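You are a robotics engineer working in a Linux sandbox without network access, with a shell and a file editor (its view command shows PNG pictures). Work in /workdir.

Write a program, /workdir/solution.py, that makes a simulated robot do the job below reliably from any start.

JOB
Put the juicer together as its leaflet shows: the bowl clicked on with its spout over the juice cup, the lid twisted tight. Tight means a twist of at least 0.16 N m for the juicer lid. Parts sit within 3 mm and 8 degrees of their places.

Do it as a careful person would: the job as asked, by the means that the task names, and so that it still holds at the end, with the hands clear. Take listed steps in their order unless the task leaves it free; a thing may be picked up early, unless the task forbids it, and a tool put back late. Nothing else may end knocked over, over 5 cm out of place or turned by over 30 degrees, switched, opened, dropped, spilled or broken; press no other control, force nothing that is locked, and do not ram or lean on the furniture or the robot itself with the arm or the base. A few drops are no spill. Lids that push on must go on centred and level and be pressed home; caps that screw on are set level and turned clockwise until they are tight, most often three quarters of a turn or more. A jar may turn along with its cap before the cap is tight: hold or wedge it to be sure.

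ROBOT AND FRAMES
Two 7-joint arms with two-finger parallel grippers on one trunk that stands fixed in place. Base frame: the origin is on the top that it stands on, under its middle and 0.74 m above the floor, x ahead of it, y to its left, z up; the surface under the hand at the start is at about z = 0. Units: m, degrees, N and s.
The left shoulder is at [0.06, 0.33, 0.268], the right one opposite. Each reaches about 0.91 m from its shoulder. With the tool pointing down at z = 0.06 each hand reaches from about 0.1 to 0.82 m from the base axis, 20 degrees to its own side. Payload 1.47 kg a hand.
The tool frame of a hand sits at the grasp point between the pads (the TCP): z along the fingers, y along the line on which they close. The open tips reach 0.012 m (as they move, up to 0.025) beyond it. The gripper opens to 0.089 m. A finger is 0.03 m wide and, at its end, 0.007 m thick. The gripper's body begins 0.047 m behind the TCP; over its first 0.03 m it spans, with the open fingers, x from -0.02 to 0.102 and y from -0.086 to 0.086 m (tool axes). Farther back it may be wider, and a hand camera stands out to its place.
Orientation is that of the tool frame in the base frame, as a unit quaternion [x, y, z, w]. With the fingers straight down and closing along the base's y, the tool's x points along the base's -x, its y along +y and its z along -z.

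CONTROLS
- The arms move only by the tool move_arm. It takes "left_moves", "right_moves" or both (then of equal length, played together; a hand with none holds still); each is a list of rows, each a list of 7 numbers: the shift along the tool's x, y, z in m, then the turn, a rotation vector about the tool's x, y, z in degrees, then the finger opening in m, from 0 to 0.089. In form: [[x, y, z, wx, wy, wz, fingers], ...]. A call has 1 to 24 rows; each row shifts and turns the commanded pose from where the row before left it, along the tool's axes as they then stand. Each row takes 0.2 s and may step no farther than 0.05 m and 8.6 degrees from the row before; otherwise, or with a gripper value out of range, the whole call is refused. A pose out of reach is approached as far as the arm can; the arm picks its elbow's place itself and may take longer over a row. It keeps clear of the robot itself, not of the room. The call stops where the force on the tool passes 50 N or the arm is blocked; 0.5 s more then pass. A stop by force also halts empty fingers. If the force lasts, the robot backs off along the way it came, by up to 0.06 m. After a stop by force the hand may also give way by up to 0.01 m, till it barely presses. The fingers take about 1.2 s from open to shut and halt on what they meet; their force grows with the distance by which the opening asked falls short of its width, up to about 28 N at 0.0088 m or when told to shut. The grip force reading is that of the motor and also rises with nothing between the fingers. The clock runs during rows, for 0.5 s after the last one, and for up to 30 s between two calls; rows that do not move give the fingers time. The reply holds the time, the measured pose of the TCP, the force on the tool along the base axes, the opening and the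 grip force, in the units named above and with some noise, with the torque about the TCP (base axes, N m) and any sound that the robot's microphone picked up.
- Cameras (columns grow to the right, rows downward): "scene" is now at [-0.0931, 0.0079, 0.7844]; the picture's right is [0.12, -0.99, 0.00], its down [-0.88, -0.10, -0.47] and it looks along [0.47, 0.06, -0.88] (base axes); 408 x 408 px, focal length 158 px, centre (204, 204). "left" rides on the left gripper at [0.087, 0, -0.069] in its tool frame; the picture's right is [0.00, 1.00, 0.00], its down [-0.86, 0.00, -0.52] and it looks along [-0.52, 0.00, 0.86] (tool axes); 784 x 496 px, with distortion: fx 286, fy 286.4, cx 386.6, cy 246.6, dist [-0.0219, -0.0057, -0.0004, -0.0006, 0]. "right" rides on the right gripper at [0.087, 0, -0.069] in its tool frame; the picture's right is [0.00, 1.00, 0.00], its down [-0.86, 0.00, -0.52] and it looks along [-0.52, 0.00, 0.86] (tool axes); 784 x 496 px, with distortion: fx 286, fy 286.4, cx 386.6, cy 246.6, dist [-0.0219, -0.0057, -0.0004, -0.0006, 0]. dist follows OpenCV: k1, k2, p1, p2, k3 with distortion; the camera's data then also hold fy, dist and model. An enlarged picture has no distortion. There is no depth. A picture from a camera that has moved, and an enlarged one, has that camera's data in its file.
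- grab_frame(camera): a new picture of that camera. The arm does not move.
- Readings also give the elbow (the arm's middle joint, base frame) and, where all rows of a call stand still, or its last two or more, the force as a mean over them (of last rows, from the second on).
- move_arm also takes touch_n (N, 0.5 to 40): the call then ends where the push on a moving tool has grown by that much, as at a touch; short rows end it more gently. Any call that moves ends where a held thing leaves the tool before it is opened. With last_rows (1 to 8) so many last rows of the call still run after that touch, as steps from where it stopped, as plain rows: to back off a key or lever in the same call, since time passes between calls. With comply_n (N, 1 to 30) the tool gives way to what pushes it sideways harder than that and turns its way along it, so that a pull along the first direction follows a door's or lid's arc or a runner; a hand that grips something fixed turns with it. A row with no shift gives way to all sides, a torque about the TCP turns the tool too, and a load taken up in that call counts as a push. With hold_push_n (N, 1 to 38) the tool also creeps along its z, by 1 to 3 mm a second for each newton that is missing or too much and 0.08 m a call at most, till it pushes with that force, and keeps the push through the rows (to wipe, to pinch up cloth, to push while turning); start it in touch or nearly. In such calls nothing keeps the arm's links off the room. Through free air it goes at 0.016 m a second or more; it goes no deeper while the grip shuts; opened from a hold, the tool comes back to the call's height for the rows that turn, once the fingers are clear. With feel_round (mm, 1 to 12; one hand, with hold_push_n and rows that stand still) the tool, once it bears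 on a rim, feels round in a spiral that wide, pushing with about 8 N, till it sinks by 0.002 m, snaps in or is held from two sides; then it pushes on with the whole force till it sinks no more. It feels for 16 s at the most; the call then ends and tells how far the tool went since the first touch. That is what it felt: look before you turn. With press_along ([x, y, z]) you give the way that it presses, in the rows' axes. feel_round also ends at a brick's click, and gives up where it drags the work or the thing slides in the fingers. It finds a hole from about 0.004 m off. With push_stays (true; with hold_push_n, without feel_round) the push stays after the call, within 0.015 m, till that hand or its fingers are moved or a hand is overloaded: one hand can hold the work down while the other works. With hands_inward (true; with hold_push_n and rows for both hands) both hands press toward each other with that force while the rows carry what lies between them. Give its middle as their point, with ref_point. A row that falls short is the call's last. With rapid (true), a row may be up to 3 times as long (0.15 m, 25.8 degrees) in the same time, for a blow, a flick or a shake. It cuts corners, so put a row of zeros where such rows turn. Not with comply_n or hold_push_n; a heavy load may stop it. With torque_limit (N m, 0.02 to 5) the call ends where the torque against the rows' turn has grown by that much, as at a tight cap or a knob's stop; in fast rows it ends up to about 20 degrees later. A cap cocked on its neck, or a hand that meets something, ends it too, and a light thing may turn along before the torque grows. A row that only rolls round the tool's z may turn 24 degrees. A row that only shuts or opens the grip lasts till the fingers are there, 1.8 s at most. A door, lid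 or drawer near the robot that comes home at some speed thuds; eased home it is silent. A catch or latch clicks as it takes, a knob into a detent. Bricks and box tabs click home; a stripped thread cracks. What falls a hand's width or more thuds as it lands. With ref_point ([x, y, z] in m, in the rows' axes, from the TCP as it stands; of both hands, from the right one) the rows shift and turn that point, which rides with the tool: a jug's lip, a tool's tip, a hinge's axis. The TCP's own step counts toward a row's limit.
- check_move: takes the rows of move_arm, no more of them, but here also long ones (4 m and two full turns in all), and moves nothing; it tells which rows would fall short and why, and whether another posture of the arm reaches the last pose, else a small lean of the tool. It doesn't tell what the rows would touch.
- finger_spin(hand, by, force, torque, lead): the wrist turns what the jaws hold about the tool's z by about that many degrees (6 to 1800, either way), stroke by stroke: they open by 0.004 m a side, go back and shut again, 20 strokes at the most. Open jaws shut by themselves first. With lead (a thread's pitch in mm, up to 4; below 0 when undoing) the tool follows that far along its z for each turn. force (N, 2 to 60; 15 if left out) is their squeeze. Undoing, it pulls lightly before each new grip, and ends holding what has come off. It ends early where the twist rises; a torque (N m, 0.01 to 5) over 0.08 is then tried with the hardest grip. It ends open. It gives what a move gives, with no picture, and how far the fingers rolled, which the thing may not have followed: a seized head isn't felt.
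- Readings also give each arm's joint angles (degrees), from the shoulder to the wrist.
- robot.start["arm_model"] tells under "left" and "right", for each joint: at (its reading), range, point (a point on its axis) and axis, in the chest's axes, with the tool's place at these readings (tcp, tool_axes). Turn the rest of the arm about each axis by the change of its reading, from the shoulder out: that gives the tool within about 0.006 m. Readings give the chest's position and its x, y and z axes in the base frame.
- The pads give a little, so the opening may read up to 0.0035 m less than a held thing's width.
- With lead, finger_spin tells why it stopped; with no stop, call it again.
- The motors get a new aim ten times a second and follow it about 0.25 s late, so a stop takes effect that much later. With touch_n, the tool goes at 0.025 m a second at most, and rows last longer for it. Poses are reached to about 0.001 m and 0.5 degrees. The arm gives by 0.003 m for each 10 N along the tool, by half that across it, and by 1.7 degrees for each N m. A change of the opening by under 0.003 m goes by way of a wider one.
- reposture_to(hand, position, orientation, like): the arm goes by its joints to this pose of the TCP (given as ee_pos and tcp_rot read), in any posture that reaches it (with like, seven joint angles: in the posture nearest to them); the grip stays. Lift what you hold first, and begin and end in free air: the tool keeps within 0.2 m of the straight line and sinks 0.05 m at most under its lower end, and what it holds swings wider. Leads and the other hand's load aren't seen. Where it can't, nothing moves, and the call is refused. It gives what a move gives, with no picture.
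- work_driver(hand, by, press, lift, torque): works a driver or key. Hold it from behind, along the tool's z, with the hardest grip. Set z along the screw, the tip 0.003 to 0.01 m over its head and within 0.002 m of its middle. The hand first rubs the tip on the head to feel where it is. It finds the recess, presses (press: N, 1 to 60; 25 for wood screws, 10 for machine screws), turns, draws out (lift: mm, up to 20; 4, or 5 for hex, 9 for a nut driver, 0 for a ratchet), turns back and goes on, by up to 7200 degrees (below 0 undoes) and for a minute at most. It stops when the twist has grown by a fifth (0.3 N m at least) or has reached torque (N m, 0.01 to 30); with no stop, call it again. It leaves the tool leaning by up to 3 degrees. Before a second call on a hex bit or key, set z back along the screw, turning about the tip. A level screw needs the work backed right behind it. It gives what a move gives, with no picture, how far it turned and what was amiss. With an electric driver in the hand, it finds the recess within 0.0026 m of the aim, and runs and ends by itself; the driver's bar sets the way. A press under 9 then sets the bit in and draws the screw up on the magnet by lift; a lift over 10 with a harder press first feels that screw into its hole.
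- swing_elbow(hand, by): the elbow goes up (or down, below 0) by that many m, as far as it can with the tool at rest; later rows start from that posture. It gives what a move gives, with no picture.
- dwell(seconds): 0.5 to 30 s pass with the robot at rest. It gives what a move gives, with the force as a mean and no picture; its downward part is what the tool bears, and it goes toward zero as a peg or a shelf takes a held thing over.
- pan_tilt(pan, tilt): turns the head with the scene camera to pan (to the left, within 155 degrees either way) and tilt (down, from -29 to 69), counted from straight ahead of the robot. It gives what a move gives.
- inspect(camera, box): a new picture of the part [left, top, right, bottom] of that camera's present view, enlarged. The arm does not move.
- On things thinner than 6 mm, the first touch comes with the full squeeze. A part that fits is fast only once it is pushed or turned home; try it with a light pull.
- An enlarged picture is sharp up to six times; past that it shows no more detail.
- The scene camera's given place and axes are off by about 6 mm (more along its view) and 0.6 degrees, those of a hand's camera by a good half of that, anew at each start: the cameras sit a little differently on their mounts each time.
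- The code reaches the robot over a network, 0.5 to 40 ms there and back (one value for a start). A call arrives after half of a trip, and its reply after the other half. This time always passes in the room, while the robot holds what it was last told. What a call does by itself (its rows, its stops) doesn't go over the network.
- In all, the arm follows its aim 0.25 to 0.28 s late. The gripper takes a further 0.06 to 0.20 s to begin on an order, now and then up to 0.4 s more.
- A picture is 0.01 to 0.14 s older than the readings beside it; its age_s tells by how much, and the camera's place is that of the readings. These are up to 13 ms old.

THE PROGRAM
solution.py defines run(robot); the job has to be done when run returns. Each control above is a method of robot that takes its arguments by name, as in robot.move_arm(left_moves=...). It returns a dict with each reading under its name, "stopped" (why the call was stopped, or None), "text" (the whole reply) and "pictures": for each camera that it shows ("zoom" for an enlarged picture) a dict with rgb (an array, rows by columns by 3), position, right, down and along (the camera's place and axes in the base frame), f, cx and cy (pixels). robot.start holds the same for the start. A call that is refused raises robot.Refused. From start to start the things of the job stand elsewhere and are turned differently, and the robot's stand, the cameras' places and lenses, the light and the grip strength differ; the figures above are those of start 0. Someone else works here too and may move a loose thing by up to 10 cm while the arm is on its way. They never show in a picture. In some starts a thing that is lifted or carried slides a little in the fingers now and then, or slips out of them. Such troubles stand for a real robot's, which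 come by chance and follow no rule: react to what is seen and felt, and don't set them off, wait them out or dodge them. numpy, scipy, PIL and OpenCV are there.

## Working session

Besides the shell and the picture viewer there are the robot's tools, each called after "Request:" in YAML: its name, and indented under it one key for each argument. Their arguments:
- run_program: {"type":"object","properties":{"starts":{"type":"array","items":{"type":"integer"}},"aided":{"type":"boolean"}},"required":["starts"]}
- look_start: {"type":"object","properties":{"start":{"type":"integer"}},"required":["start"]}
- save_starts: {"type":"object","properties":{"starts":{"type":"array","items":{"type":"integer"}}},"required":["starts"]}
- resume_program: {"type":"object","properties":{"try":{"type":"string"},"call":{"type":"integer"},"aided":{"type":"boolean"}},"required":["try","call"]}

Start 0 reads:
time_s: 0.0
left_ee_pos: [0.3845, 0.0739, 0.3]
left_tcp_rot: [0.0, 1.0, 0.0, 0.0]
left_force: [1.4, -0.1, -0.4]
left_wrist_torque: [0.01, 0.0, -0.02]
left_grip_width: 0.0889
left_grasp_force: 0.0
left_joint angles: [46.6, -12.8, -7.4, 118.5, -1.7, 74.2, -140.2]
left_elbow: [0.0593, 0.3464, 0.5661]
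right_ee_pos: [0.3784, -0.2663, 0.3602]
right_tcp_rot: [0.0, 1.0, 0.0, 0.0]
right_force: [-0.4, 0.1, -0.2]
right_wrist_torque: [0.0, 0.02, 0.01]
right_grip_width: 0.089
right_grasp_force: 0.1
right_joint angles: [74.0, -44.1, -39.7, 120.9, -26.5, 95.3, -139.4]
right_elbow: [0.0461, -0.5091, 0.5065]
chest position: [-0.0001, -0.0, 0.268]
chest axes: [[1.0, 0.0004, 0.0], [-0.0004, 1.0, 0.0], [0.0, 0.0, 1.0]]
head pan, tilt: [6.7, 61.8]
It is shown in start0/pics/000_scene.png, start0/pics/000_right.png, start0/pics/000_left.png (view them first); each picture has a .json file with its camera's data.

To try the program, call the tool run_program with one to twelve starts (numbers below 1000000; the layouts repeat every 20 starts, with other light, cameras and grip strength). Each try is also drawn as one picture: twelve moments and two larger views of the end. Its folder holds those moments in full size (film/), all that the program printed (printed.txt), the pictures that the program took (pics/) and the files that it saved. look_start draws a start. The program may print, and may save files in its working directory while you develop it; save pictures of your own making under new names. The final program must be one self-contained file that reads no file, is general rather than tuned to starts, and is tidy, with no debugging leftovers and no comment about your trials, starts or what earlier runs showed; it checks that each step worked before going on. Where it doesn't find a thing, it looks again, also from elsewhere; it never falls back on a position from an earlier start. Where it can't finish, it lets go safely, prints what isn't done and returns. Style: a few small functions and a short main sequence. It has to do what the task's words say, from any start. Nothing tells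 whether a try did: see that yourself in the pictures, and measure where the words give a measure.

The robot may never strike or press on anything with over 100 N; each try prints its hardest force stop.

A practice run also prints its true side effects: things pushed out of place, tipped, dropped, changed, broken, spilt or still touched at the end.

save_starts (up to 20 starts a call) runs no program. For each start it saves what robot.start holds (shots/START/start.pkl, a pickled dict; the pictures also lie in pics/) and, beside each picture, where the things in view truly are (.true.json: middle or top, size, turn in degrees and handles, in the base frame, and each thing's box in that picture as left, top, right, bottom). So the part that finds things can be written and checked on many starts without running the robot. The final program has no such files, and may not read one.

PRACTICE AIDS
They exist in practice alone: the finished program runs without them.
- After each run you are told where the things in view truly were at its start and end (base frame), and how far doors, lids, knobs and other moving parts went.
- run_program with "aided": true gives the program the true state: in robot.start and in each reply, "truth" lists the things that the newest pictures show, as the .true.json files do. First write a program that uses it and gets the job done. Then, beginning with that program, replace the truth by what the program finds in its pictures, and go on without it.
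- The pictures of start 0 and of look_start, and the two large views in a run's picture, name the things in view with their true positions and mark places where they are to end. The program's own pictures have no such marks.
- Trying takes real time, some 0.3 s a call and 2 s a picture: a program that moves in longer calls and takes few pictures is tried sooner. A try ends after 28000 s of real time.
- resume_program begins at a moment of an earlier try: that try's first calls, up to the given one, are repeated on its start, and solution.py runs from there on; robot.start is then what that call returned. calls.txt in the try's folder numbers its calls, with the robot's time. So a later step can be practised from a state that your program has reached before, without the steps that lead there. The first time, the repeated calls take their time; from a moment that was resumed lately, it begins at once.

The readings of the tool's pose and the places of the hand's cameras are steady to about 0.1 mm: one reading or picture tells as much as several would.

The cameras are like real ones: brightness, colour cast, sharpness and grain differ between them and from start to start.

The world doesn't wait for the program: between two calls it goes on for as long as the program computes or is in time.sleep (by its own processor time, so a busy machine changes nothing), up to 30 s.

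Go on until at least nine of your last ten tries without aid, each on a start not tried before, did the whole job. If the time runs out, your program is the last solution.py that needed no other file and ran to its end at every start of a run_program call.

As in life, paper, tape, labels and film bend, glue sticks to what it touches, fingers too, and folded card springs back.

```bash
cd /workdir; ls -laR . | head -50; cat start0/pics/*.json; nproc; python -V
```

```text
.:
total 16
drwxr-xr-x  4 agent agent 4096 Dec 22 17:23 .
drwxr-xr-x 22 root  root  4096 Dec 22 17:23 ..
drwxr-xr-x  2 agent agent 4096 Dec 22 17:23 pics
drwxr-xr-x  3 agent agent 4096 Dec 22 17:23 start0

./pics:
total 8
drwxr-xr-x 2 agent agent 4096 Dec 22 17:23 .
drwxr-xr-x 4 agent agent 4096 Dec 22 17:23 ..

./start0:
total 12
drwxr-xr-x 3 agent agent 4096 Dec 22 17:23 .
drwxr-xr-x 4 agent agent 4096 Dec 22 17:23 ..
drwxr-xr-x 2 agent agent 4096 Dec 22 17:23 pics

./start0/pics:
total 1180
drwxr-xr-x 2 agent agent   4096 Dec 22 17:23 .
drwxr-xr-x 3 agent agent   4096 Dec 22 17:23 ..
-rw-r--r-- 1 agent agent    275 Jan  1  1970 000_left.json
-rw-r--r-- 1 agent agent 505314 Jan  1  1970 000_left.png
-rw-r--r-- 1 agent agent    278 Jan  1  1970 000_right.json
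-rw-r--r-- 1 agent agent 453965 Jan  1  1970 000_right.png
-rw-r--r-- 1 agent agent    197 Jan  1  1970 000_scene.json
-rw-r--r-- 1 agent agent 222024 Jan  1  1970 000_scene.png
{"position": [0.298, 0.0738, 0.3691], "right": [-0.0009, 1.0, 0.0004], "down": [0.8558, 0.0006, 0.5172], "along": [0.5172, 0.0009, -0.8558], "f": 286.0, "cx": 386.6, "cy": 246.6, "fy": 286.4, "dist": [-0.0219, -0.0057, -0.0004, -0.0006, 0], "model": "radial", "age_s": 0.018}{"position": [0.2923, -0.2662, 0.4289], "right": [-0.0009, 1.0, -0.0002], "down": [0.8558, 0.0009, 0.5174], "along": [0.5174, 0.0003, -0.8558], "f": 286.0, "cx": 386.6, "cy": 246.6, "fy": 286.4, "dist": [-0.0219, -0.0057, -0.0004, -0.0006, 0], "model": "radial", "age_s": 0.039}{"position": [-0.0931, 0.0079, 0.7844], "right": [0.1179, -0.993, 0.0], "down": [-0.875, -0.1039, -0.4729], "along": [0.4696, 0.0557, -0.8811], "f": 158.5, "cx": 204.0, "cy": 204.0, "age_s": 0.044}2
Python 3.13.15
```

View /workdir/start0/pics/000_scene.png

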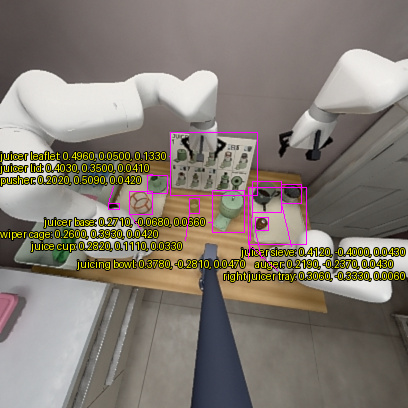

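View /workdir/start0/pics/000_right.png

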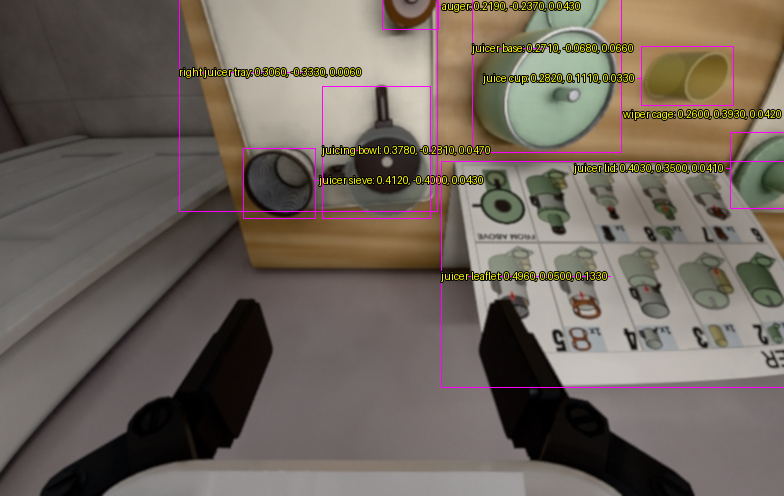

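View /workdir/start0/pics/000_left.png

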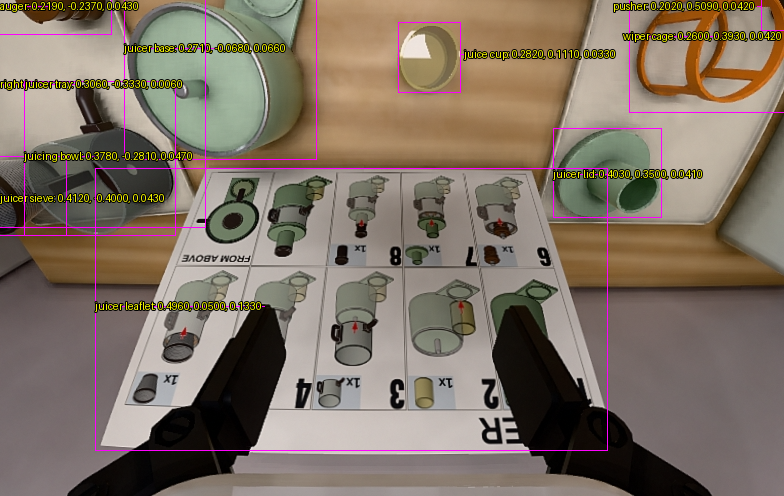

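Request:
save_starts:
  starts: [0,1,2,3,4,5,6,7,8,9,10,11,12,13,14,15,16,17,18,19]

```text
shots/0: start.pkl, pics/000_scene.true.json, pics/000_right.true.json, pics/000_left.true.json
shots/1: start.pkl, pics/000_scene.true.json, pics/000_right.true.json, pics/000_left.true.json
shots/2: start.pkl, pics/000_scene.true.json, pics/000_right.true.json, pics/000_left.true.json
shots/3: start.pkl, pics/000_scene.true.json, pics/000_right.true.json, pics/000_left.true.json
shots/4: start.pkl, pics/000_scene.true.json, pics/000_right.true.json, pics/000_left.true.json
shots/5: start.pkl, pics/000_scene.true.json, pics/000_right.true.json, pics/000_left.true.json
shots/6: start.pkl, pics/000_scene.true.json, pics/000_right.true.json, pics/000_left.true.json
shots/7: start.pkl, pics/000_scene.true.json, pics/000_right.true.json, pics/000_left.true.json
shots/8: start.pkl, pics/000_scene.true.json, pics/000_right.true.json, pics/000_left.true.json
shots/9: start.pkl, pics/000_scene.true.json, pics/000_right.true.json, pics/000_left.true.json
shots/10: start.pkl, pics/000_scene.true.json, pics/000_right.true.json, pics/000_left.true.json
shots/11: start.pkl, pics/000_scene.true.json, pics/000_right.true.json, pics/000_left.true.json
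shots/12: start.pkl, pics/000_scene.true.json, pics/000_right.true.json, pics/000_left.true.json
shots/13: start.pkl, pics/000_scene.true.json, pics/000_right.true.json, pics/000_left.true.json
shots/14: start.pkl, pics/000_scene.true.json, pics/000_right.true.json, pics/000_left.true.json
shots/15: start.pkl, pics/000_scene.true.json, pics/000_right.true.json, pics/000_left.true.json
shots/16: start.pkl, pics/000_scene.true.json, pics/000_right.true.json, pics/000_left.true.json
shots/17: start.pkl, pics/000_scene.true.json, pics/000_right.true.json, pics/000_left.true.json
shots/18: start.pkl, pics/000_scene.true.json, pics/000_right.true.json, pics/000_left.true.json
shots/19: start.pkl, pics/000_scene.true.json, pics/000_right.true.json, pics/000_left.true.json
```

```bash
cd /workdir; ls -R shots | head -30; cat shots/0/pics/*scene*.true.json
```

```text
shots:
0
1
10
11
12
13
14
15
16
17
18
19
2
3
4
5
6
7
8
9

shots/0:
pics
start.pkl

shots/0/pics:
000_left.json
000_left.png
000_left.true.json
{"time_s": 0.0, "things": [{"name": "juicer base", "centre": [0.271, -0.068, 0.066], "size": [0.126, 0.199, 0.131], "yaw": -114.0, "tilt": 0, "foot_top_z": [0.0, 0.131], "box": [212, 190, 244, 232]}, {"name": "wiper cage", "centre": [0.26, 0.393, 0.042], "size": [0.096, 0.096, 0.076], "yaw": 152.0, "tilt": 0, "foot_top_z": [0.004, 0.08], "box": [129, 191, 152, 214]}, {"name": "juicer sieve", "centre": [0.412, -0.4, 0.043], "size": [0.087, 0.087, 0.078], "yaw": -85.0, "tilt": 0, "foot_top_z": [0.004, 0.082], "box": [281, 184, 301, 203]}, {"name": "auger", "centre": [0.219, -0.237, 0.043], "size": [0.054, 0.054, 0.078], "yaw": 93.0, "tilt": 0, "foot_top_z": [0.004, 0.082], "box": [255, 217, 268, 230]}, {"name": "pusher", "centre": [0.202, 0.509, 0.042], "size": [0.049, 0.049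, 0.076], "yaw": 73.0, "tilt": 0, "foot_top_z": [0.004, 0.08], "box": [108, 203, 119, 209]}, {"name": "juice cup", "centre": [0.282, 0.111, 0.033], "size": [0.054, 0.054, 0.066], "yaw": 53.0, "tilt": 0, "foot_top_z": [0.0, 0.066], "box": [189, 198, 199, 213]}, {"name": "juicing bowl", "centre": [0.378, -0.281, 0.047], "size": [0.142, 0.152, 0.085], "yaw": -85.0, "tilt": 0, "foot_top_z": [0.004, 0.089], "box": [252, 181, 281, 212]}, {"name": "juicer lid", "centre": [0.403, 0.35, 0.041], "size": [0.112, 0.112, 0.074], "yaw": -90.0, "tilt": 0, "foot_top_z": [0.004, 0.078], "box": [147, 175, 167, 193]}, {"name": "juicer leaflet", "centre": [0.496, 0.05, 0.133], "size": [0.42, 0.193, 0.265], "yaw": -90.0, "tilt": 0, "foot_top_z": [0.0, 0.265], "box": [170, 132, 257, 195]}, {"name": "right juicer tray", "centre": [0.306, -0.333, 0.006], "size": [0.27, 0.33, 0.011], "yaw": -85.0, "tilt": 0, "foot_top_z": [0.0, 0.011], "box": [248, 187, 306, 244]}]}
```

```bash
cd /workdir; cat > dump.py <<'E'
import json,pickle,glob
for s in range(20):
    th={}
    for f in glob.glob(f'shots/{s}/pics/*.true.json'):
        for t in json.load(open(f))['things']: th[t['name']]=t
    st=pickle.load(open(f'shots/{s}/start.pkl','rb'))
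    print('==',s,st['left_ee_pos'],st['right_ee_pos'],st['left_tcp_rot'],st['right_tcp_rot'],st['head pan, tilt'])
    for n in sorted(th):
        t=th[n]; print('  ',n.ljust(18),t['centre'],t['size'],t['yaw'],t['tilt'],{k:v for k,v in t.items() if k not in('name','centre','size','yaw','tilt','box')})
print(st.keys()); print(st['text']); print(st['arm_model'])
E
python dump.py
```

```text
== 0 [0.3845, 0.0739, 0.3] [0.3784, -0.2663, 0.3602] [0.0, 1.0, 0.0, 0.0] [0.0, 1.0, 0.0, 0.0] [6.7, 61.8]
   auger              [0.219, -0.237, 0.043] [0.054, 0.054, 0.078] 93.0 0 {'foot_top_z': [0.004, 0.082]}
   juice cup          [0.282, 0.111, 0.033] [0.054, 0.054, 0.066] 53.0 0 {'foot_top_z': [0.0, 0.066]}
   juicer base        [0.271, -0.068, 0.066] [0.126, 0.199, 0.131] -114.0 0 {'foot_top_z': [0.0, 0.131]}
   juicer leaflet     [0.496, 0.05, 0.133] [0.42, 0.193, 0.265] -90.0 0 {'foot_top_z': [0.0, 0.265]}
   juicer lid         [0.403, 0.35, 0.041] [0.112, 0.112, 0.074] -90.0 0 {'foot_top_z': [0.004, 0.078]}
   juicer sieve       [0.412, -0.4, 0.043] [0.087, 0.087, 0.078] -85.0 0 {'foot_top_z': [0.004, 0.082]}
   juicing bowl       [0.378, -0.281, 0.047] [0.142, 0.152, 0.085] -85.0 0 {'foot_top_z': [0.004, 0.089]}
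   pusher             [0.202, 0.509, 0.042] [0.049, 0.049, 0.076] 73.0 0 {'foot_top_z': [0.004, 0.08]}
   right juicer tray  [0.306, -0.333, 0.006] [0.27, 0.33, 0.011] -85.0 0 {'foot_top_z': [0.0, 0.011]}
   wiper cage         [0.26, 0.393, 0.042] [0.096, 0.096, 0.076] 152.0 0 {'foot_top_z': [0.004, 0.08]}
== 1 [0.3685, 0.2798, 0.3728] [0.3837, -0.0766, 0.3257] [0.0, 1.0, 0.0, 0.0] [0.0, 1.0, 0.0, 0.0] [14.3, 60.2]
   auger              [0.177, -0.004, 0.039] [0.054, 0.054, 0.078] -122.0 0 {'foot_top_z': [0.0, 0.078]}
   juice cup          [0.244, 0.601, 0.037] [0.054, 0.054, 0.066] -9.0 0 {'foot_top_z': [0.004, 0.07]}
   juicer base        [0.241, 0.175, 0.066] [0.126, 0.199, 0.131] -31.0 0 {'foot_top_z': [0.0, 0.131]}
   juicer leaflet     [0.5, 0.139, 0.133] [0.42, 0.193, 0.265] -90.0 0 {'foot_top_z': [0.0, 0.265]}
   juicer lid         [0.362, 0.459, 0.041] [0.112, 0.112, 0.074] -90.0 0 {'foot_top_z': [0.004, 0.078]}
   juicer sieve       [0.445, -0.305, 0.043] [0.087, 0.087, 0.078] -89.0 0 {'foot_top_z': [0.004, 0.082]}
   juicing bowl       [0.419, -0.184, 0.047] [0.142, 0.152, 0.085] -89.0 0 {'foot_top_z': [0.004, 0.089]}
   pusher             [0.168, 0.494, 0.042] [0.049, 0.049, 0.076] 107.0 0 {'foot_top_z': [0.004, 0.08]}
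   right juicer tray  [0.344, -0.232, 0.006] [0.27, 0.33, 0.011] -89.0 0 {'foot_top_z': [0.0, 0.011]}
   wiper cage         [0.366, 0.589, 0.042] [0.096, 0.096, 0.076] -90.0 0 {'foot_top_z': [0.004, 0.08]}
== 2 [0.3844, 0.2574, 0.3439] [0.3834, -0.0804, 0.3219] [-0.001, 1.0, 0.0, 0.001] [0.0, 1.0, 0.0, 0.0] [10.6, 56.2]
   auger              [0.437, -0.142, 0.043] [0.054, 0.054, 0.078] 87.0 0 {'foot_top_z': [0.004, 0.082]}
   juice cup          [0.244, 0.545, 0.037] [0.054, 0.054, 0.066] 152.0 0 {'foot_top_z': [0.004, 0.07]}
   juicer base        [0.315, 0.224, 0.066] [0.126, 0.199, 0.131] 123.0 0 {'foot_top_z': [0.0, 0.131]}
   juicer leaflet     [0.546, 0.15, 0.133] [0.42, 0.193, 0.265] -90.0 0 {'foot_top_z': [0.0, 0.265]}
   juicer lid         [0.453, 0.45, 0.041] [0.112, 0.112, 0.074] -90.0 0 {'foot_top_z': [0.004, 0.078]}
   juicer sieve       [0.272, -0.3, 0.043] [0.087, 0.087, 0.078] -91.0 0 {'foot_top_z': [0.004, 0.082]}
   juicing bowl       [0.257, -0.136, 0.047] [0.142, 0.152, 0.085] 166.0 0 {'foot_top_z': [0.004, 0.089]}
   left juicer tray   [0.358, 0.515, 0.006] [0.27, 0.33, 0.011] -90.0 0 {'foot_top_z': [0.0, 0.011]}
   pusher             [0.301, 0.402, 0.042] [0.049, 0.049, 0.076] 17.0 0 {'foot_top_z': [0.004, 0.08]}
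   right juicer tray  [0.358, -0.215, 0.006] [0.27, 0.33, 0.011] -90.0 0 {'foot_top_z': [0.0, 0.011]}
   wiper cage         [0.406, 0.594, 0.042] [0.096, 0.096, 0.076] -17.0 0 {'foot_top_z': [0.004, 0.08]}
== 3 [0.4146, 0.2059, 0.3039] [0.3722, -0.1219, 0.3281] [-0.001, 1.0, 0.0, 0.0] [0.0, 1.0, 0.0, 0.0] [3.6, 60.2]
   auger              [0.287, -0.423, 0.039] [0.054, 0.054, 0.078] 135.0 0 {'foot_top_z': [0.0, 0.078]}
   juice cup          [0.324, 0.491, 0.037] [0.054, 0.054, 0.066] 58.0 0 {'foot_top_z': [0.004, 0.07]}
   juicer base        [0.293, 0.168, 0.066] [0.126, 0.199, 0.131] -153.0 0 {'foot_top_z': [0.0, 0.131]}
   juicer leaflet     [0.546, 0.1, 0.133] [0.42, 0.193, 0.265] -90.0 0 {'foot_top_z': [0.0, 0.265]}
   juicer lid         [0.445, 0.399, 0.041] [0.112, 0.112, 0.074] -92.0 0 {'foot_top_z': [0.004, 0.078]}
   juicer sieve       [0.481, -0.365, 0.043] [0.087, 0.087, 0.078] 144.0 0 {'foot_top_z': [0.004, 0.082]}
   juicing bowl       [0.321, -0.175, 0.047] [0.142, 0.152, 0.085] 112.0 0 {'foot_top_z': [0.004, 0.089]}
   left juicer tray   [0.352, 0.467, 0.006] [0.27, 0.33, 0.011] -92.0 0 {'foot_top_z': [0.0, 0.011]}
   pusher             [0.268, 0.383, 0.042] [0.049, 0.049, 0.076] 41.0 0 {'foot_top_z': [0.004, 0.08]}
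   right juicer tray  [0.358, -0.265, 0.006] [0.27, 0.33, 0.011] -90.0 0 {'foot_top_z': [0.0, 0.011]}
   wiper cage         [0.455, 0.528, 0.042] [0.096, 0.096, 0.076] -92.0 0 {'foot_top_z': [0.004, 0.08]}
== 4 [0.3852, 0.3068, 0.2985] [0.4627, -0.0052, 0.3588] [0.0, 1.0, 0.0, 0.0] [0.0, 1.0, 0.0, 0.0] [6.0, 60.3]
   auger              [0.295, -0.354, 0.043] [0.054, 0.054, 0.078] 15.0 0 {'foot_top_z': [0.004, 0.082]}
   juice cup          [0.353, 0.389, 0.037] [0.054, 0.054, 0.066] -127.0 0 {'foot_top_z': [0.004, 0.07]}
   juicer base        [0.307, 0.217, 0.066] [0.126, 0.199, 0.131] -104.0 0 {'foot_top_z': [0.0, 0.131]}
   juicer leaflet     [0.546, 0.1, 0.133] [0.42, 0.193, 0.265] -90.0 0 {'foot_top_z': [0.0, 0.265]}
   juicer lid         [0.462, 0.398, 0.041] [0.112, 0.112, 0.074] -90.0 0 {'foot_top_z': [0.004, 0.078]}
   juicer sieve       [0.441, -0.284, 0.043] [0.087, 0.087, 0.078] -95.0 0 {'foot_top_z': [0.004, 0.082]}
   juicing bowl       [0.23, -0.004, 0.043] [0.142, 0.152, 0.085] -141.0 0 {'foot_top_z': [0.0, 0.085]}
   left juicer tray   [0.367, 0.463, 0.006] [0.27, 0.33, 0.011] -90.0 0 {'foot_top_z': [0.0, 0.011]}
   pusher             [0.556, 0.559, 0.038] [0.049, 0.049, 0.076] -174.0 0 {'foot_top_z': [0.0, 0.076]}
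   wiper cage         [0.467, 0.528, 0.042] [0.096, 0.096, 0.076] -90.0 0 {'foot_top_z': [0.004, 0.08]}
== 5 [0.243, 0.6862, 0.2828] [0.4627, -0.0089, 0.3285] [0.0, 1.0, 0.0, 0.0] [0.0, 1.0, 0.0, 0.0] [8.7, 68.8]
   auger              [0.327, -0.303, 0.043] [0.054, 0.054, 0.078] -45.0 0 {'foot_top_z': [0.004, 0.082]}Traceback (most recent call last):
  File "/workdir/dump.py", line 9, in <module>
    t=th[n]; print('  ',n.ljust(18),t['centre'],t['size'],t['yaw'],t['tilt'],{k:v for k,v in t.items() if k not in('name','centre','size','yaw','tilt','box')})
                                                ~^^^^^^^^
KeyError: 'size'
```

```bash
cd /workdir; cat > dump.py <<'E'
import json,pickle,glob
for s in range(5,20):
    th={}
    for f in glob.glob(f'shots/{s}/pics/*.true.json'):
        for t in json.load(open(f))['things']: th[t['name']]=t
    st=pickle.load(open(f'shots/{s}/start.pkl','rb'))
    print('==',s,st['left_ee_pos'],st['right_ee_pos'],st['head pan, tilt'])
    for n in sorted(th):
        t=th[n]; print('  ',n.ljust(18),t.get('centre'),t.get('yaw'),t.get('tilt') or '',{k:v for k,v in t.items() if k not in('name','centre','size','yaw','tilt','box','foot_top_z')} or '')
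print(st.keys()); print(st['text']); print(st['arm_model'])
E
python dump.py
```

```text
== 5 [0.243, 0.6862, 0.2828] [0.4627, -0.0089, 0.3285] [8.7, 68.8]
   auger              [0.327, -0.303, 0.043] -45.0  
   blue striped towel [0.462, 0.741, 0.029] None  {'corners': [[0.425, 0.829, 0.016], [0.419, 0.634, 0.016], [0.466, 0.639, 0.035], [0.537, 0.841, 0.014]], 'top_z': 0.084, 'own_corners': [[0.472, 0.794, 0.005], [0.425, 0.659, 0.005], [0.479, 0.704, 0.047], [0.537, 0.841, 0.014]], 'lies_open': 0.21}
   green face cloth   [0.071, 0.727, 0.018] None  {'corners': [[-0.016, 0.765, 0.017], [0.004, 0.673, 0.016], [0.159, 0.675, 0.016], [0.162, 0.815, 0.013]], 'top_z': 0.047, 'own_corners': [[0.039, 0.77, 0.005], [-0.017, 0.711, 0.005], [0.098, 0.629, 0.009], [0.163, 0.804, 0.005]], 'lies_open': 0.42}
   juice cup          [0.245, 0.382, 0.037] 120.0  
   juicer base        [0.294, 0.204, 0.066] -116.0  
   juicer leaflet     [0.546, 0.1, 0.133] -90.0  
   juicer lid         [0.453, 0.4, 0.041] -90.0  
   juicer sieve       [0.498, -0.208, 0.043] -46.0  
   juicing bowl       [0.292, -0.082, 0.045] -30.0 2 
   laundry basket     [0.253, 0.735, 0.055] -90.0  
   left juicer tray   [0.358, 0.465, 0.006] -90.0  
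   pink t-shirt       [0.245, 0.746, 0.034] None  {'corners': [[0.147, 0.689, 0.012], [0.295, 0.645, 0.017], [0.304, 0.818, 0.01], [0.197, 0.819, 0.006]], 'top_z': 0.106, 'own_corners': [[0.281, 0.686, 0.006], [0.26, 0.727, 0.005], [0.295, 0.823, 0.009], [0.154, 0.703, 0.005]], 'lies_open': 0.24, 'neck': [0.201, 0.821, 0.013]}
   pusher             [0.276, 0.513, 0.042] -21.0  
   right juicer tray  [0.369, -0.268, 0.006] -89.0  
   wiper cage         [0.408, 0.548, 0.042] -23.0  
== 6 [0.3696, 0.129, 0.3779] [0.3887, -0.2514, 0.3018] [0.4, 60.3]
   auger              [0.17, -0.148, 0.039] -14.0  
   juice cup          [0.381, 0.392, 0.037] 38.0  
   juicer base        [0.25, 0.025, 0.066] -118.0  
   juicer leaflet     [0.55, 0.065, 0.133] -90.0  
   juicer lid         [0.325, 0.239, 0.037] -142.0  
   juicer sieve       [0.461, -0.4, 0.043] -83.0  
   juicing bowl       [0.247, -0.337, 0.047] -119.0  
   pusher             [0.563, 0.466, 0.038] -20.0  
   right juicer tray  [0.353, -0.337, 0.006] -83.0  
   wiper cage         [0.458, 0.5, 0.042] -90.0  
== 7 [0.3518, 0.1717, 0.3509] [0.4096, -0.2151, 0.3275] [2.6, 61.0]
   auger              [0.541, -0.304, 0.039] 115.0  
   juice cup          [0.267, 0.346, 0.037] -104.0  
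   juicer base        [0.191, 0.107, 0.066] 49.0  
   juicer leaflet     [0.496, 0.05, 0.133] -90.0  
   juicer lid         [0.408, 0.351, 0.041] -90.0  
   juicer sieve       [0.32, -0.427, 0.043] -67.0  
   juicing bowl       [0.293, -0.25, 0.047] -165.0  
   left juicer tray   [0.313, 0.415, 0.006] -90.0  
   pusher             [0.24, 0.447, 0.042] -105.0  
   right juicer tray  [0.351, -0.33, 0.006] -95.0  
   wiper cage         [0.426, 0.499, 0.042] -13.0  
== 8 [0.3951, 0.241, 0.3175] [0.3791, -0.098, 0.374] [10.3, 59.2]
   auger              [0.294, -0.308, 0.043] 80.0  
   juice cup          [0.349, 0.466, 0.037] -171.0  
   juicer base        [0.296, 0.085, 0.066] -35.0  
   juicer leaflet     [0.546, 0.05, 0.133] -90.0  
   juicer lid         [0.455, 0.356, 0.041] -88.0  
   juicer sieve       [0.307, -0.114, 0.039] -148.0  
   juicing bowl       [0.485, -0.3, 0.047] 6.0  
   left juicer tray   [0.359, 0.419, 0.006] -88.0  
   pusher             [0.259, 0.512, 0.042] 145.0  
   right juicer tray  [0.381, -0.315, 0.006] -90.0  
   wiper cage         [0.457, 0.486, 0.042] -88.0  
== 9 [0.4197, 0.1949, 0.3106] [0.364, -0.1443, 0.3702] [8.0, 56.4]
   auger              [0.28, -0.352, 0.043] -79.0  
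   juice cup          [0.304, 0.541, 0.037] 179.0  
   juicer base        [0.299, 0.154, 0.066] 134.0  
   juicer leaflet     [0.546, 0.1, 0.133] -90.0  
   juicer lid         [0.472, 0.398, 0.041] -90.0  
   juicer sieve       [0.413, -0.362, 0.043] -70.0  
   juicing bowl       [0.325, -0.211, 0.047] -89.0  
   left juicer tray   [0.376, 0.463, 0.006] -90.0  
   pusher             [0.348, 0.359, 0.042] 34.0  
   right juicer tray  [0.358, -0.265, 0.006] -90.0  
   wiper cage         [0.476, 0.528, 0.042] -90.0  
== 10 [0.3792, 0.0974, 0.3029] [0.3364, -0.2004, 0.3815] [12.6, 62.1]
   auger              [0.249, -0.14, 0.043] 171.0  
   juice cup          [0.23, 0.256, 0.033] -130.0  
   juicer base        [0.238, 0.068, 0.066] 152.0  
   juicer leaflet     [0.492, 0.146, 0.133] -90.0  
   juicer lid         [0.373, 0.457, 0.041] -88.0  
   juicer sieve       [0.449, -0.309, 0.043] -88.0  
   juicing bowl       [0.421, -0.189, 0.047] -88.0  
   pusher             [0.326, 0.313, 0.038] -142.0  
   right juicer tray  [0.347, -0.237, 0.006] -88.0  
   wiper cage         [0.362, 0.596, 0.042] -176.0  
== 11 [0.3681, 0.1341, 0.3797] [0.3573, -0.1603, 0.3604] [9.2, 60.8]
   auger              [0.292, -0.224, 0.043] 148.0  
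   juice cup          [0.283, 0.276, 0.033] 77.0  
   juicer base        [0.256, 0.061, 0.066] -56.0  
   juicer leaflet     [0.546, 0.1, 0.133] -90.0  
   juicer lid         [0.453, 0.4, 0.041] -90.0  
   juicer sieve       [0.555, -0.372, 0.039] 137.0  
   juicing bowl       [0.434, -0.219, 0.047] -90.0  
   pusher             [0.297, 0.37, 0.042] 84.0  
   right juicer tray  [0.358, -0.265, 0.006] -90.0  
   wiper cage         [0.348, 0.549, 0.042] 0.0  
== 12 [0.3645, 0.1432, 0.354] [0.3569, -0.161, 0.3505] [6.8, 59.2]
   auger              [0.322, -0.326, 0.043] 78.0  
   juice cup          [0.346, 0.377, 0.037] -73.0  
   juicer base        [0.293, 0.13, 0.066] 161.0  
   juicer leaflet     [0.546, 0.1, 0.133] -90.0  
   juicer lid         [0.453, 0.4, 0.041] -90.0  
   juicer sieve       [0.485, -0.278, 0.043] 114.0  
   juicing bowl       [0.283, -0.167, 0.047] 170.0  
   pusher             [0.403, 0.29, 0.038] 164.0  
   right juicer tray  [0.352, -0.278, 0.006] -95.0  
   wiper cage         [0.458, 0.53, 0.042] -90.0  
== 13 [0.4627, 0.007, 0.2974] [0.4939, -0.4482, 0.3242] [4.8, 59.1]
   auger              [0.302, -0.254, 0.043] 92.0  
   juice cup          [0.333, 0.295, 0.033] -41.0  
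   juicer base        [0.247, 0.011, 0.066] 128.0  
   juicer leaflet     [0.546, 0.1, 0.133] -90.0  
   juicer lid         [0.453, 0.4, 0.041] -90.0  
   juicer sieve       [0.248, -0.356, 0.043] 32.0  
   juicing bowl       [0.45, -0.283, 0.047] -20.0  
   pusher             [0.277, 0.18, 0.038] 85.0  
   right juicer tray  [0.359, -0.274, 0.006] -89.0  
   wiper cage         [0.458, 0.53, 0.042] -90.0  
== 14 [0.3809, 0.0908, 0.2945] [0.3483, -0.1788, 0.3389] [2.3, 62.0]
   auger              [0.218, -0.373, 0.043] 54.0  
   juice cup          [0.345, 0.056, 0.033] 102.0  
   juicer base        [0.212, -0.012, 0.066] 5.0  
   juicer leaflet     [0.496, 0.05, 0.133] -90.0  
   juicer lid         [0.236, 0.185, 0.037] -171.0  
   juicer sieve       [0.446, -0.371, 0.043] 41.0  
   juicing bowl       [0.293, -0.24, 0.047] 95.0  
   left juicer tray   [0.308, 0.415, 0.006] -90.0  
   pusher             [0.209, 0.396, 0.042] 142.0  
   right juicer tray  [0.323, -0.326, 0.006] -93.0  
   wiper cage         [0.418, 0.479, 0.042] -90.0  
== 15 [0.3948, 0.2415, 0.326] [0.3805, -0.0931, 0.3193] [9.8, 65.9]
   auger              [0.255, -0.039, 0.039] -125.0  
   juice cup          [0.249, 0.377, 0.037] -128.0  
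   juicer base        [0.246, 0.135, 0.066] -70.0  
   juicer leaflet     [0.496, 0.1, 0.133] -90.0  
   juicer lid         [0.385, 0.389, 0.041] -88.0  
   juicer sieve       [0.205, -0.36, 0.043] -126.0  
   juicing bowl       [0.256, -0.175, 0.047] 86.0  
   left juicer tray   [0.308, 0.465, 0.006] -90.0  
   pusher             [0.34, 0.528, 0.042] -73.0  
   right juicer tray  [0.308, -0.265, 0.006] -90.0  
   wiper cage         [0.194, 0.511, 0.042] -101.0  
== 16 [0.4068, 0.2208, 0.3044] [0.4559, -0.0787, 0.371] [11.7, 58.4]
   auger              [0.577, -0.224, 0.039] -156.0  
   juice cup          [0.571, 0.385, 0.033] 22.0  
   juicer base        [0.303, 0.102, 0.066] -117.0  
   juicer leaflet     [0.546, 0.1, 0.133] -90.0  
   juicer lid         [0.395, 0.398, 0.041] -77.0  
   juicer sieve       [0.28, -0.336, 0.043] 91.0  
   juicing bowl       [0.285, -0.175, 0.047] -169.0  
   left juicer tray   [0.343, 0.472, 0.006] -91.0  
   pusher             [0.251, 0.56, 0.042] 38.0  
   right juicer tray  [0.358, -0.265, 0.006] -90.0  
   wiper cage         [0.454, 0.55, 0.042] -78.0  
== 17 [0.413, 0.2094, 0.3049] [0.3669, -0.1365, 0.3535] [2.6, 59.6]
   auger              [0.243, -0.433, 0.039] -168.0  
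   juice cup          [0.285, 0.41, 0.037] -14.0  
   juicer base        [0.245, 0.06, 0.066] 123.0  
   juicer leaflet     [0.546, 0.1, 0.133] -90.0  
   juicer lid         [0.436, 0.409, 0.041] -90.0  
   juicer sieve       [0.483, -0.312, 0.043] -99.0  
   juicing bowl       [0.262, -0.228, 0.047] -12.0  
   left juicer tray   [0.341, 0.473, 0.006] -90.0  
   pusher             [0.598, 0.443, 0.038] 99.0  
   right juicer tray  [0.358, -0.265, 0.006] -90.0  
   wiper cage         [0.44, 0.539, 0.042] -90.0  
== 18 [0.4086, 0.2176, 0.2983] [0.3609, -0.1523, 0.3127] [5.3, 61.0]
   auger              [0.293, -0.429, 0.039] -169.0  
   juice cup          [0.309, 0.45, 0.037] 57.0  
   juicer base        [0.308, 0.036, 0.066] -74.0  
   juicer leaflet     [0.546, 0.1, 0.133] -90.0  
   juicer lid         [0.35, 0.262, 0.037] -88.0  
   juicer sieve       [0.403, -0.364, 0.043] 130.0  
   juicing bowl       [0.292, -0.17, 0.047] 104.0  
   left juicer tray   [0.358, 0.465, 0.006] -90.0  
   pusher             [0.291, 0.547, 0.042] -124.0  
   right juicer tray  [0.358, -0.265, 0.006] -90.0  
   wiper cage         [0.462, 0.439, 0.042] -27.0  
== 19 [0.3602, 0.1541, 0.3864] [0.4159, -0.203, 0.2855] [7.8, 61.7]
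   auger              [0.263, -0.316, 0.043] -34.0  
   juice cup          [0.244, 0.47, 0.037] -55.0  
   juicer base        [0.298, 0.013, 0.066] 21.0  
   juicer leaflet     [0.546, 0.1, 0.133] -90.0  
   juicer lid         [0.447, 0.407, 0.041] -90.0  
   juicer sieve       [0.242, -0.19, 0.043] 120.0  
   juicing bowl       [0.453, -0.32, 0.047] 86.0  
   pusher             [0.583, 0.49, 0.038] -149.0  
   right juicer tray  [0.325, -0.269, 0.006] -89.0  
   wiper cage         [0.345, 0.26, 0.038] 1.0  
dict_keys(['stopped', 'text', 'time_s', 'left_ee_pos', 'left_tcp_rot', 'left_force', 'left_wrist_torque', 'left_grip_width', 'left_grasp_force', 'left_joint angles', 'left_elbow', 'right_ee_pos', 'right_tcp_rot', 'right_force', 'right_wrist_torque', 'right_grip_width', 'right_grasp_force', 'right_joint angles', 'right_elbow', 'chest position', 'chest axes', 'head pan, tilt', 'pictures', 'arm_model'])
time_s: 0.0
left_ee_pos: [0.3602, 0.1541, 0.3864]
left_tcp_rot: [0.0, 1.0, 0.0, 0.0]
left_force: [-0.5, -0.7, -0.2]
left_wrist_torque: [0.0, -0.03, 0.01]
left_grip_width: 0.0889
left_grasp_force: 0.0
left_joint angles: [60.5, -26.4, -22.0, 113.9, -9.6, 90.8, -139.5]
left_elbow: [0.0316, 0.4147, 0.5536]
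right_ee_pos: [0.4159, -0.203, 0.2855]
right_tcp_rot: [0.0, 1.0, 0.0, 0.0]
right_force: [-0.1, 0.3, 0.3]
right_wrist_torque: [-0.02, 0.0, 0.01]
right_grip_width: 0.0889
right_grasp_force: 0.1
right_joint angles: [79.7, -32.2, -48.3, 125.9, -24.0, 77.9, -138.5]
right_elbow: [0.0751, -0.4603, 0.5361]
chest position: [0.0001, -0.0, 0.268]
chest axes: [[1.0, 0.0004, 0.0], [-0.0004, 1.0, 0.0], [0.0, 0.0, 1.0]]
head pan, tilt: [7.8, 61.7]
{'left': {'at': [60.54, -26.44, -21.99, 113.94, -9.6, 90.81, -139.45], 'range': [[-175.0, 175.0], [-116.0, 118.0], [-175.0, 175.0], [-3.0, 181.0], [-175.0, 175.0], [-95.0, 178.0], [-175.0, 175.0]], 'point': [[0.06, 0.33, 0.0], [0.06, 0.33, 0.0], [-0.0042, 0.4436, 0.2624], [0.0344, 0.4153, 0.2841], [0.3023, 0.2033, 0.3653], [0.3023, 0.2033, 0.3653], [0.3601, 0.1539, 0.2683]], 'axis': [[0.0, 0.0, -1.0], [0.8707, 0.4918, 0.0], [0.219, -0.3877, -0.8954], [0.6425, 0.748, -0.1668], [-0.7601, 0.6497, -0.0141], [0.6498, 0.7601, 0.0], [0.0, 0.0, 1.0]], 'slides': [False, False, False, False, False, False, False], 'tcp': [0.3601, 0.1539, 0.1185], 'tool_axes': [[-1.0, -0.0004, 0.0], [-0.0004, 1.0, 0.0], [0.0, 0.0, -1.0]]}, 'right': {'at': [79.74, -32.2, -48.33, 125.88, -24.03, 77.94, -138.52], 'range': [[-175.0, 175.0], [-116.0, 118.0], [-175.0, 175.0], [-3.0, 181.0], [-175.0, 175.0], [-95.0, 178.0], [-175.0, 175.0]], 'point': [[0.06, -0.33, 0.0], [0.06, -0.33, 0.0], [0.0322, -0.4837, 0.248], [0.076, -0.4616, 0.2666], [0.3589, -0.2535, 0.2643], [0.3589, -0.2535, 0.2643], [0.4158, -0.2031, 0.1673]], 'axis': [[0.0, 0.0, 1.0], [-0.984, 0.1781, 0.0], [-0.0949, -0.5244, 0.8462], [-0.5416, 0.7404, 0.3981], [0.7324, 0.6481, -0.2088], [-0.6627, 0.7489, -0.0002], [0.0001, -0.0001, -1.0]], 'slides': [False, False, False, False, False, False, False], 'tcp': [0.4158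, -0.2031, 0.0175], 'tool_axes': [[-1.0, -0.0004, -0.0001], [-0.0004, 1.0, -0.0001], [0.0001, -0.0001, -1.0]]}}
```

```bash
cd /workdir; cat > mont.py <<'E'
import sys,cv2,numpy as np
def mont(files,out,cols,scale=1.0,labels=True):
    ims=[cv2.imread(f) if isinstance(f,str) else f for f in files]
    ims=[cv2.resize(i,None,fx=scale,fy=scale,interpolation=cv2.INTER_AREA if scale<1 else cv2.INTER_CUBIC) for i in ims]
    h=max(i.shape[0] for i in ims); w=max(i.shape[1] for i in ims)
    rows=(len(ims)+cols-1)//cols
    M=np.zeros((rows*h,cols*w,3),np.uint8)
    for k,i in enumerate(ims):
        M[k//cols*h:k//cols*h+i.shape[0],k%cols*w:k%cols*w+i.shape[1]]=i
        if labels and isinstance(files[k],str): cv2.putText(M,files[k][-34:],(k%cols*w+3,k//cols*h+12),0,0.4,(0,255,255),1)
    cv2.imwrite(out,M)
if __name__=='__main__':
    mont(sys.argv[4:],sys.argv[1],int(sys.argv[2]),float(sys.argv[3]))
E
mkdir -p v; python - <<'E'
import cv2,sys
sys.path.insert(0,'/workdir')
from mont import mont
ims=[cv2.imread(f'shots/{s}/pics/000_scene.png')[110:270,50:350] for s in range(20)]
mont(ims,'v/scenes.png',4,1.6)
E
```

```text
(no output)
```

View /workdir/v/scenes.png

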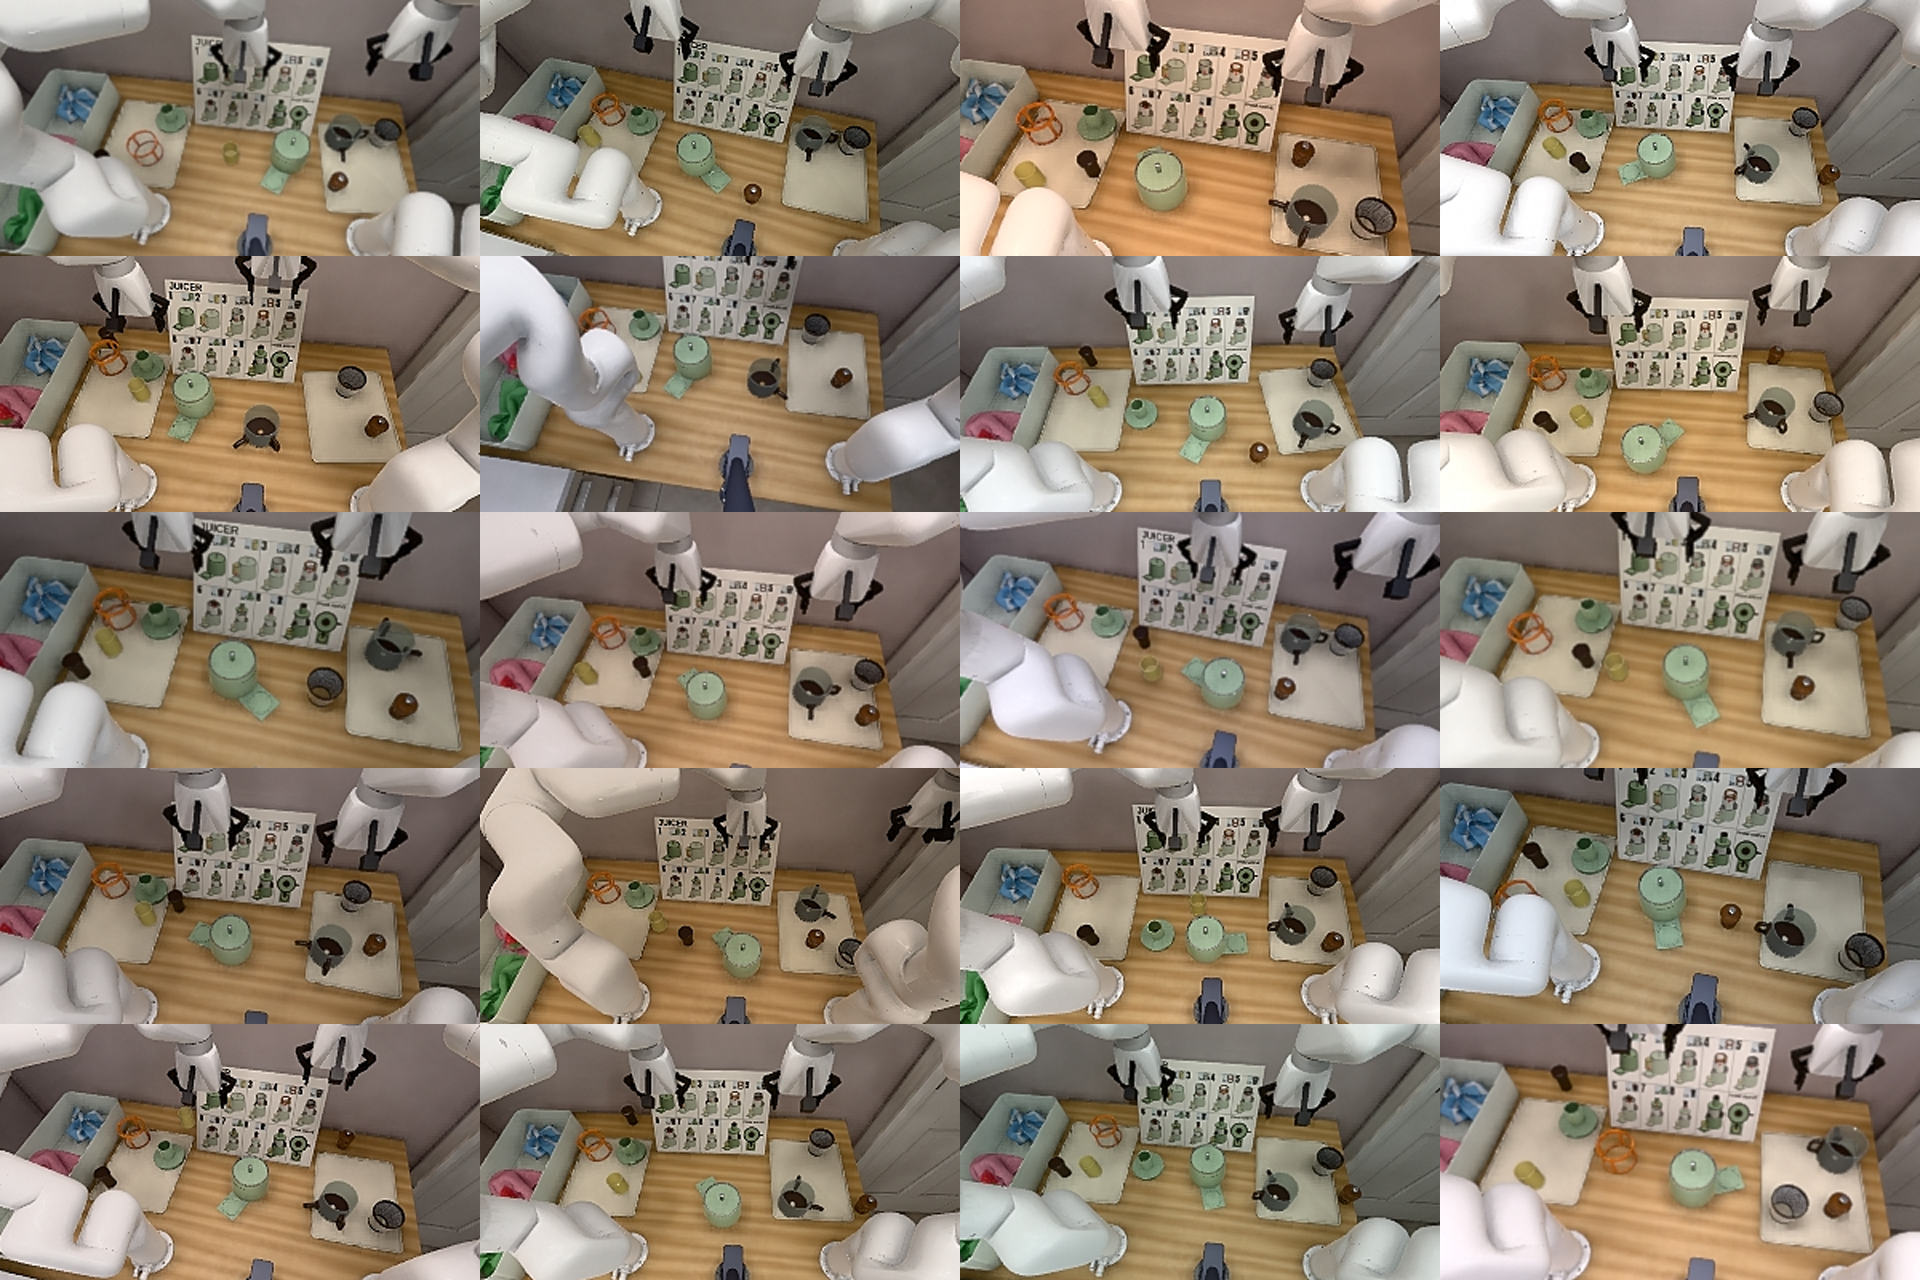

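```bash
cd /workdir; cat > solution.py <<'E'
import numpy as np, cv2, pickle
from scipy.spatial.transform import Rotation as Rot

def down(yaw, lean=0):
    return Rot.from_euler('z', yaw, degrees=True) * Rot.from_quat([0,1,0,0]) * Rot.from_euler('y', lean, degrees=True)

class Bot:
    def __init__(s, robot):
        s.r = robot; s.last = robot.start
    def pose(s, h):
        return np.array(s.last[h+'_ee_pos']), Rot.from_quat(s.last[h+'_tcp_rot'])
    def go(s, h, p, R, g=0.089, **kw):
        p0, R0 = s.pose(h); p=np.array(p)
        rv = (R0.inv()*R).as_rotvec()
        n = int(max(1, np.ceil(np.linalg.norm(p-p0)/0.045), np.ceil(np.degrees(np.linalg.norm(rv))/8)))
        rows=[]
        for i in range(n):
            Ri = R0*Rot.from_rotvec(rv*i/n)
            rows.append([*Ri.inv().apply((p-p0)/n), *np.degrees(rv/n), g])
        for i in range(0,n,24):
            s.last = s.r.move_arm(**{h+'_moves': [list(map(float,x)) for x in rows[i:i+24]]}, **kw)
        print(h, 'to', p, '->', s.last[h+'_ee_pos'], s.last['stopped'], s.last[h+'_joint angles'], list(s.last['pictures']))
        return s.last

def run(robot):
    b = Bot(robot)
    r=b.go('left', [0.3,0.42,0.33], down(0))
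    print(r['text'])
    b.go('right', [0.3,-0.35,0.33], down(0))
    r=robot.inspect(camera='scene', box=[160,120,270,205]); print(r['text'], {k:(v if k!='rgb' else v.shape) for k,v in r['pictures']['zoom'].items()})
    for box in ([168,140,218,190],[208,140,258,190],[205,180,255,235],[245,175,305,235],[105,170,175,220]):
        robot.inspect(camera='scene', box=box)
    b.go('left', [0.33,0.05,0.27], down(0,-20))
    r=robot.grab_frame(camera='left'); print(r['text'])
    r=robot.inspect(camera='left', box=[200,100,500,300]); print({k:(v if k!='rgb' else v.shape) for k,v in r['pictures']['zoom'].items()})
E
```

```text
(no output)
```

Request:
run_program:
  starts: [0]
  aided: true

```text
start 0: the program ran to its end; ended at 7 s after 11 calls; force stops 0; side effects: none; picture: runs/002_start0/film.png
truly, at the start (base frame, m): juicer base middle [0.271, -0.068, 0.066], turned -114.0 degrees; wiper cage middle [0.26, 0.393, 0.042], turned 152.0 degrees; juicer sieve middle [0.412, -0.4, 0.043], turned -85.0 degrees; auger middle [0.219, -0.237, 0.043], turned 93.0 degrees; pusher middle [0.202, 0.509, 0.042], turned 73.0 degrees; juice cup middle [0.282, 0.111, 0.033], turned 53.0 degrees; juicing bowl middle [0.378, -0.281, 0.047], turned -85.0 degrees; juicer lid middle [0.403, 0.35, 0.041], turned -90.0 degrees; juicer leaflet middle [0.496, 0.05, 0.133], turned -90.0 degrees; right juicer tray middle [0.306, -0.333, 0.006], turned -85.0 degrees
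truly, at the end (base frame, m): juicer base middle [0.271, -0.068, 0.066], turned -114.0 degrees; wiper cage middle [0.26, 0.393, 0.042], turned 152.0 degrees; juicer sieve middle [0.412, -0.4, 0.043], turned -85.0 degrees; auger middle [0.219, -0.237, 0.043], turned 93.0 degrees; pusher middle [0.202, 0.509, 0.042], turned 73.0 degrees; juice cup middle [0.282, 0.111, 0.033], turned 53.0 degrees; juicing bowl middle [0.378, -0.281, 0.047], turned -85.0 degrees; juicer lid middle [0.403, 0.35, 0.041], turned -90.0 degrees; juicer leaflet middle [0.496, 0.05, 0.133], turned -90.0 degrees; right juicer tray middle [0.306, -0.333, 0.006], turned -85.0 degrees
left to [0.3  0.42 0.33] -> [0.2982, 0.4199, 0.3317] None [40.4, -59.7, -33.2, 134.0, -28.6, 99.7, -163.1] []
time_s: 2.4
left_ee_pos: [0.2982, 0.4199, 0.3317]
left_tcp_rot: [-0.001, 1.0, -0.001, 0.0]
left_force: [0.3, -0.5, 0.2]
left_wrist_torque: [-0.03, 0.0, 0.0]
left_grip_width: 0.0889
left_grasp_force: 0.0
left_joint angles: [40.4, -59.7, -33.2, 134.0, -28.6, 99.7, -163.1]
left_elbow: [-0.0967, 0.5043, 0.4531]
right_ee_pos: [0.3784, -0.2663, 0.3602]
right_tcp_rot: [-0.001, 1.0, 0.0, 0.0]
right_force: [0.3, 0.0, 0.2]
right_wrist_torque: [-0.02, 0.01, 0.01]
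right_grip_width: 0.089
right_grasp_force: 0.1
right_joint angles: [74.0, -44.1, -39.7, 120.9, -26.5, 95.2, -139.4]
right_elbow: [0.0434, -0.5074, 0.5072]
left joints allow a turn about the tool's z of: [70.0, -360.0]
chest position: [-0.0001, 0.0001, 0.268]
chest axes: [[1.0, 0.0001, 0.0], [-0.0001, 1.0, 0.0], [0.0, 0.0, 1.0]]
head pan, tilt: [6.7, 61.8]
right to [ 0.3  -0.35  0.33] -> [0.2998, -0.3514, 0.3295] None [60.7, -65.3, -33.0, 135.5, -30.6, 103.5, -142.4] []
3.71 times; it has an f, cx and cy of its own {'position': array([-0.0931,  0.0079,  0.7844]), 'right': array([ 0.1174, -0.9931,  0.    ]), 'down': array([-0.875 , -0.1034, -0.4729]), 'along': array([ 0.4696,  0.0555, -0.8811]), 'f': 588.0, 'cx': 163.2, 'cy': 357.9, 'age_s': 0.042, 'rgb': (408, 408, 3)}
left to [0.33 0.05 0.27] -> [0.3324, 0.052, 0.2719] None [53.6, -26.5, 0.1, 139.4, -19.4, 56.5, -117.2] []
taken
{'position': array([0.2272, 0.052 , 0.3068]), 'right': array([1.0e-04, 1.0e+00, 1.8e-03]), 'down': array([ 0.6265, -0.0015,  0.7794]), 'along': array([ 0.7794,  0.0011, -0.6265]), 'f': 706.8, 'cx': 484.7, 'cy': 367.8, 'age_s': 0.018, 'rgb': (501, 784, 3)}
```

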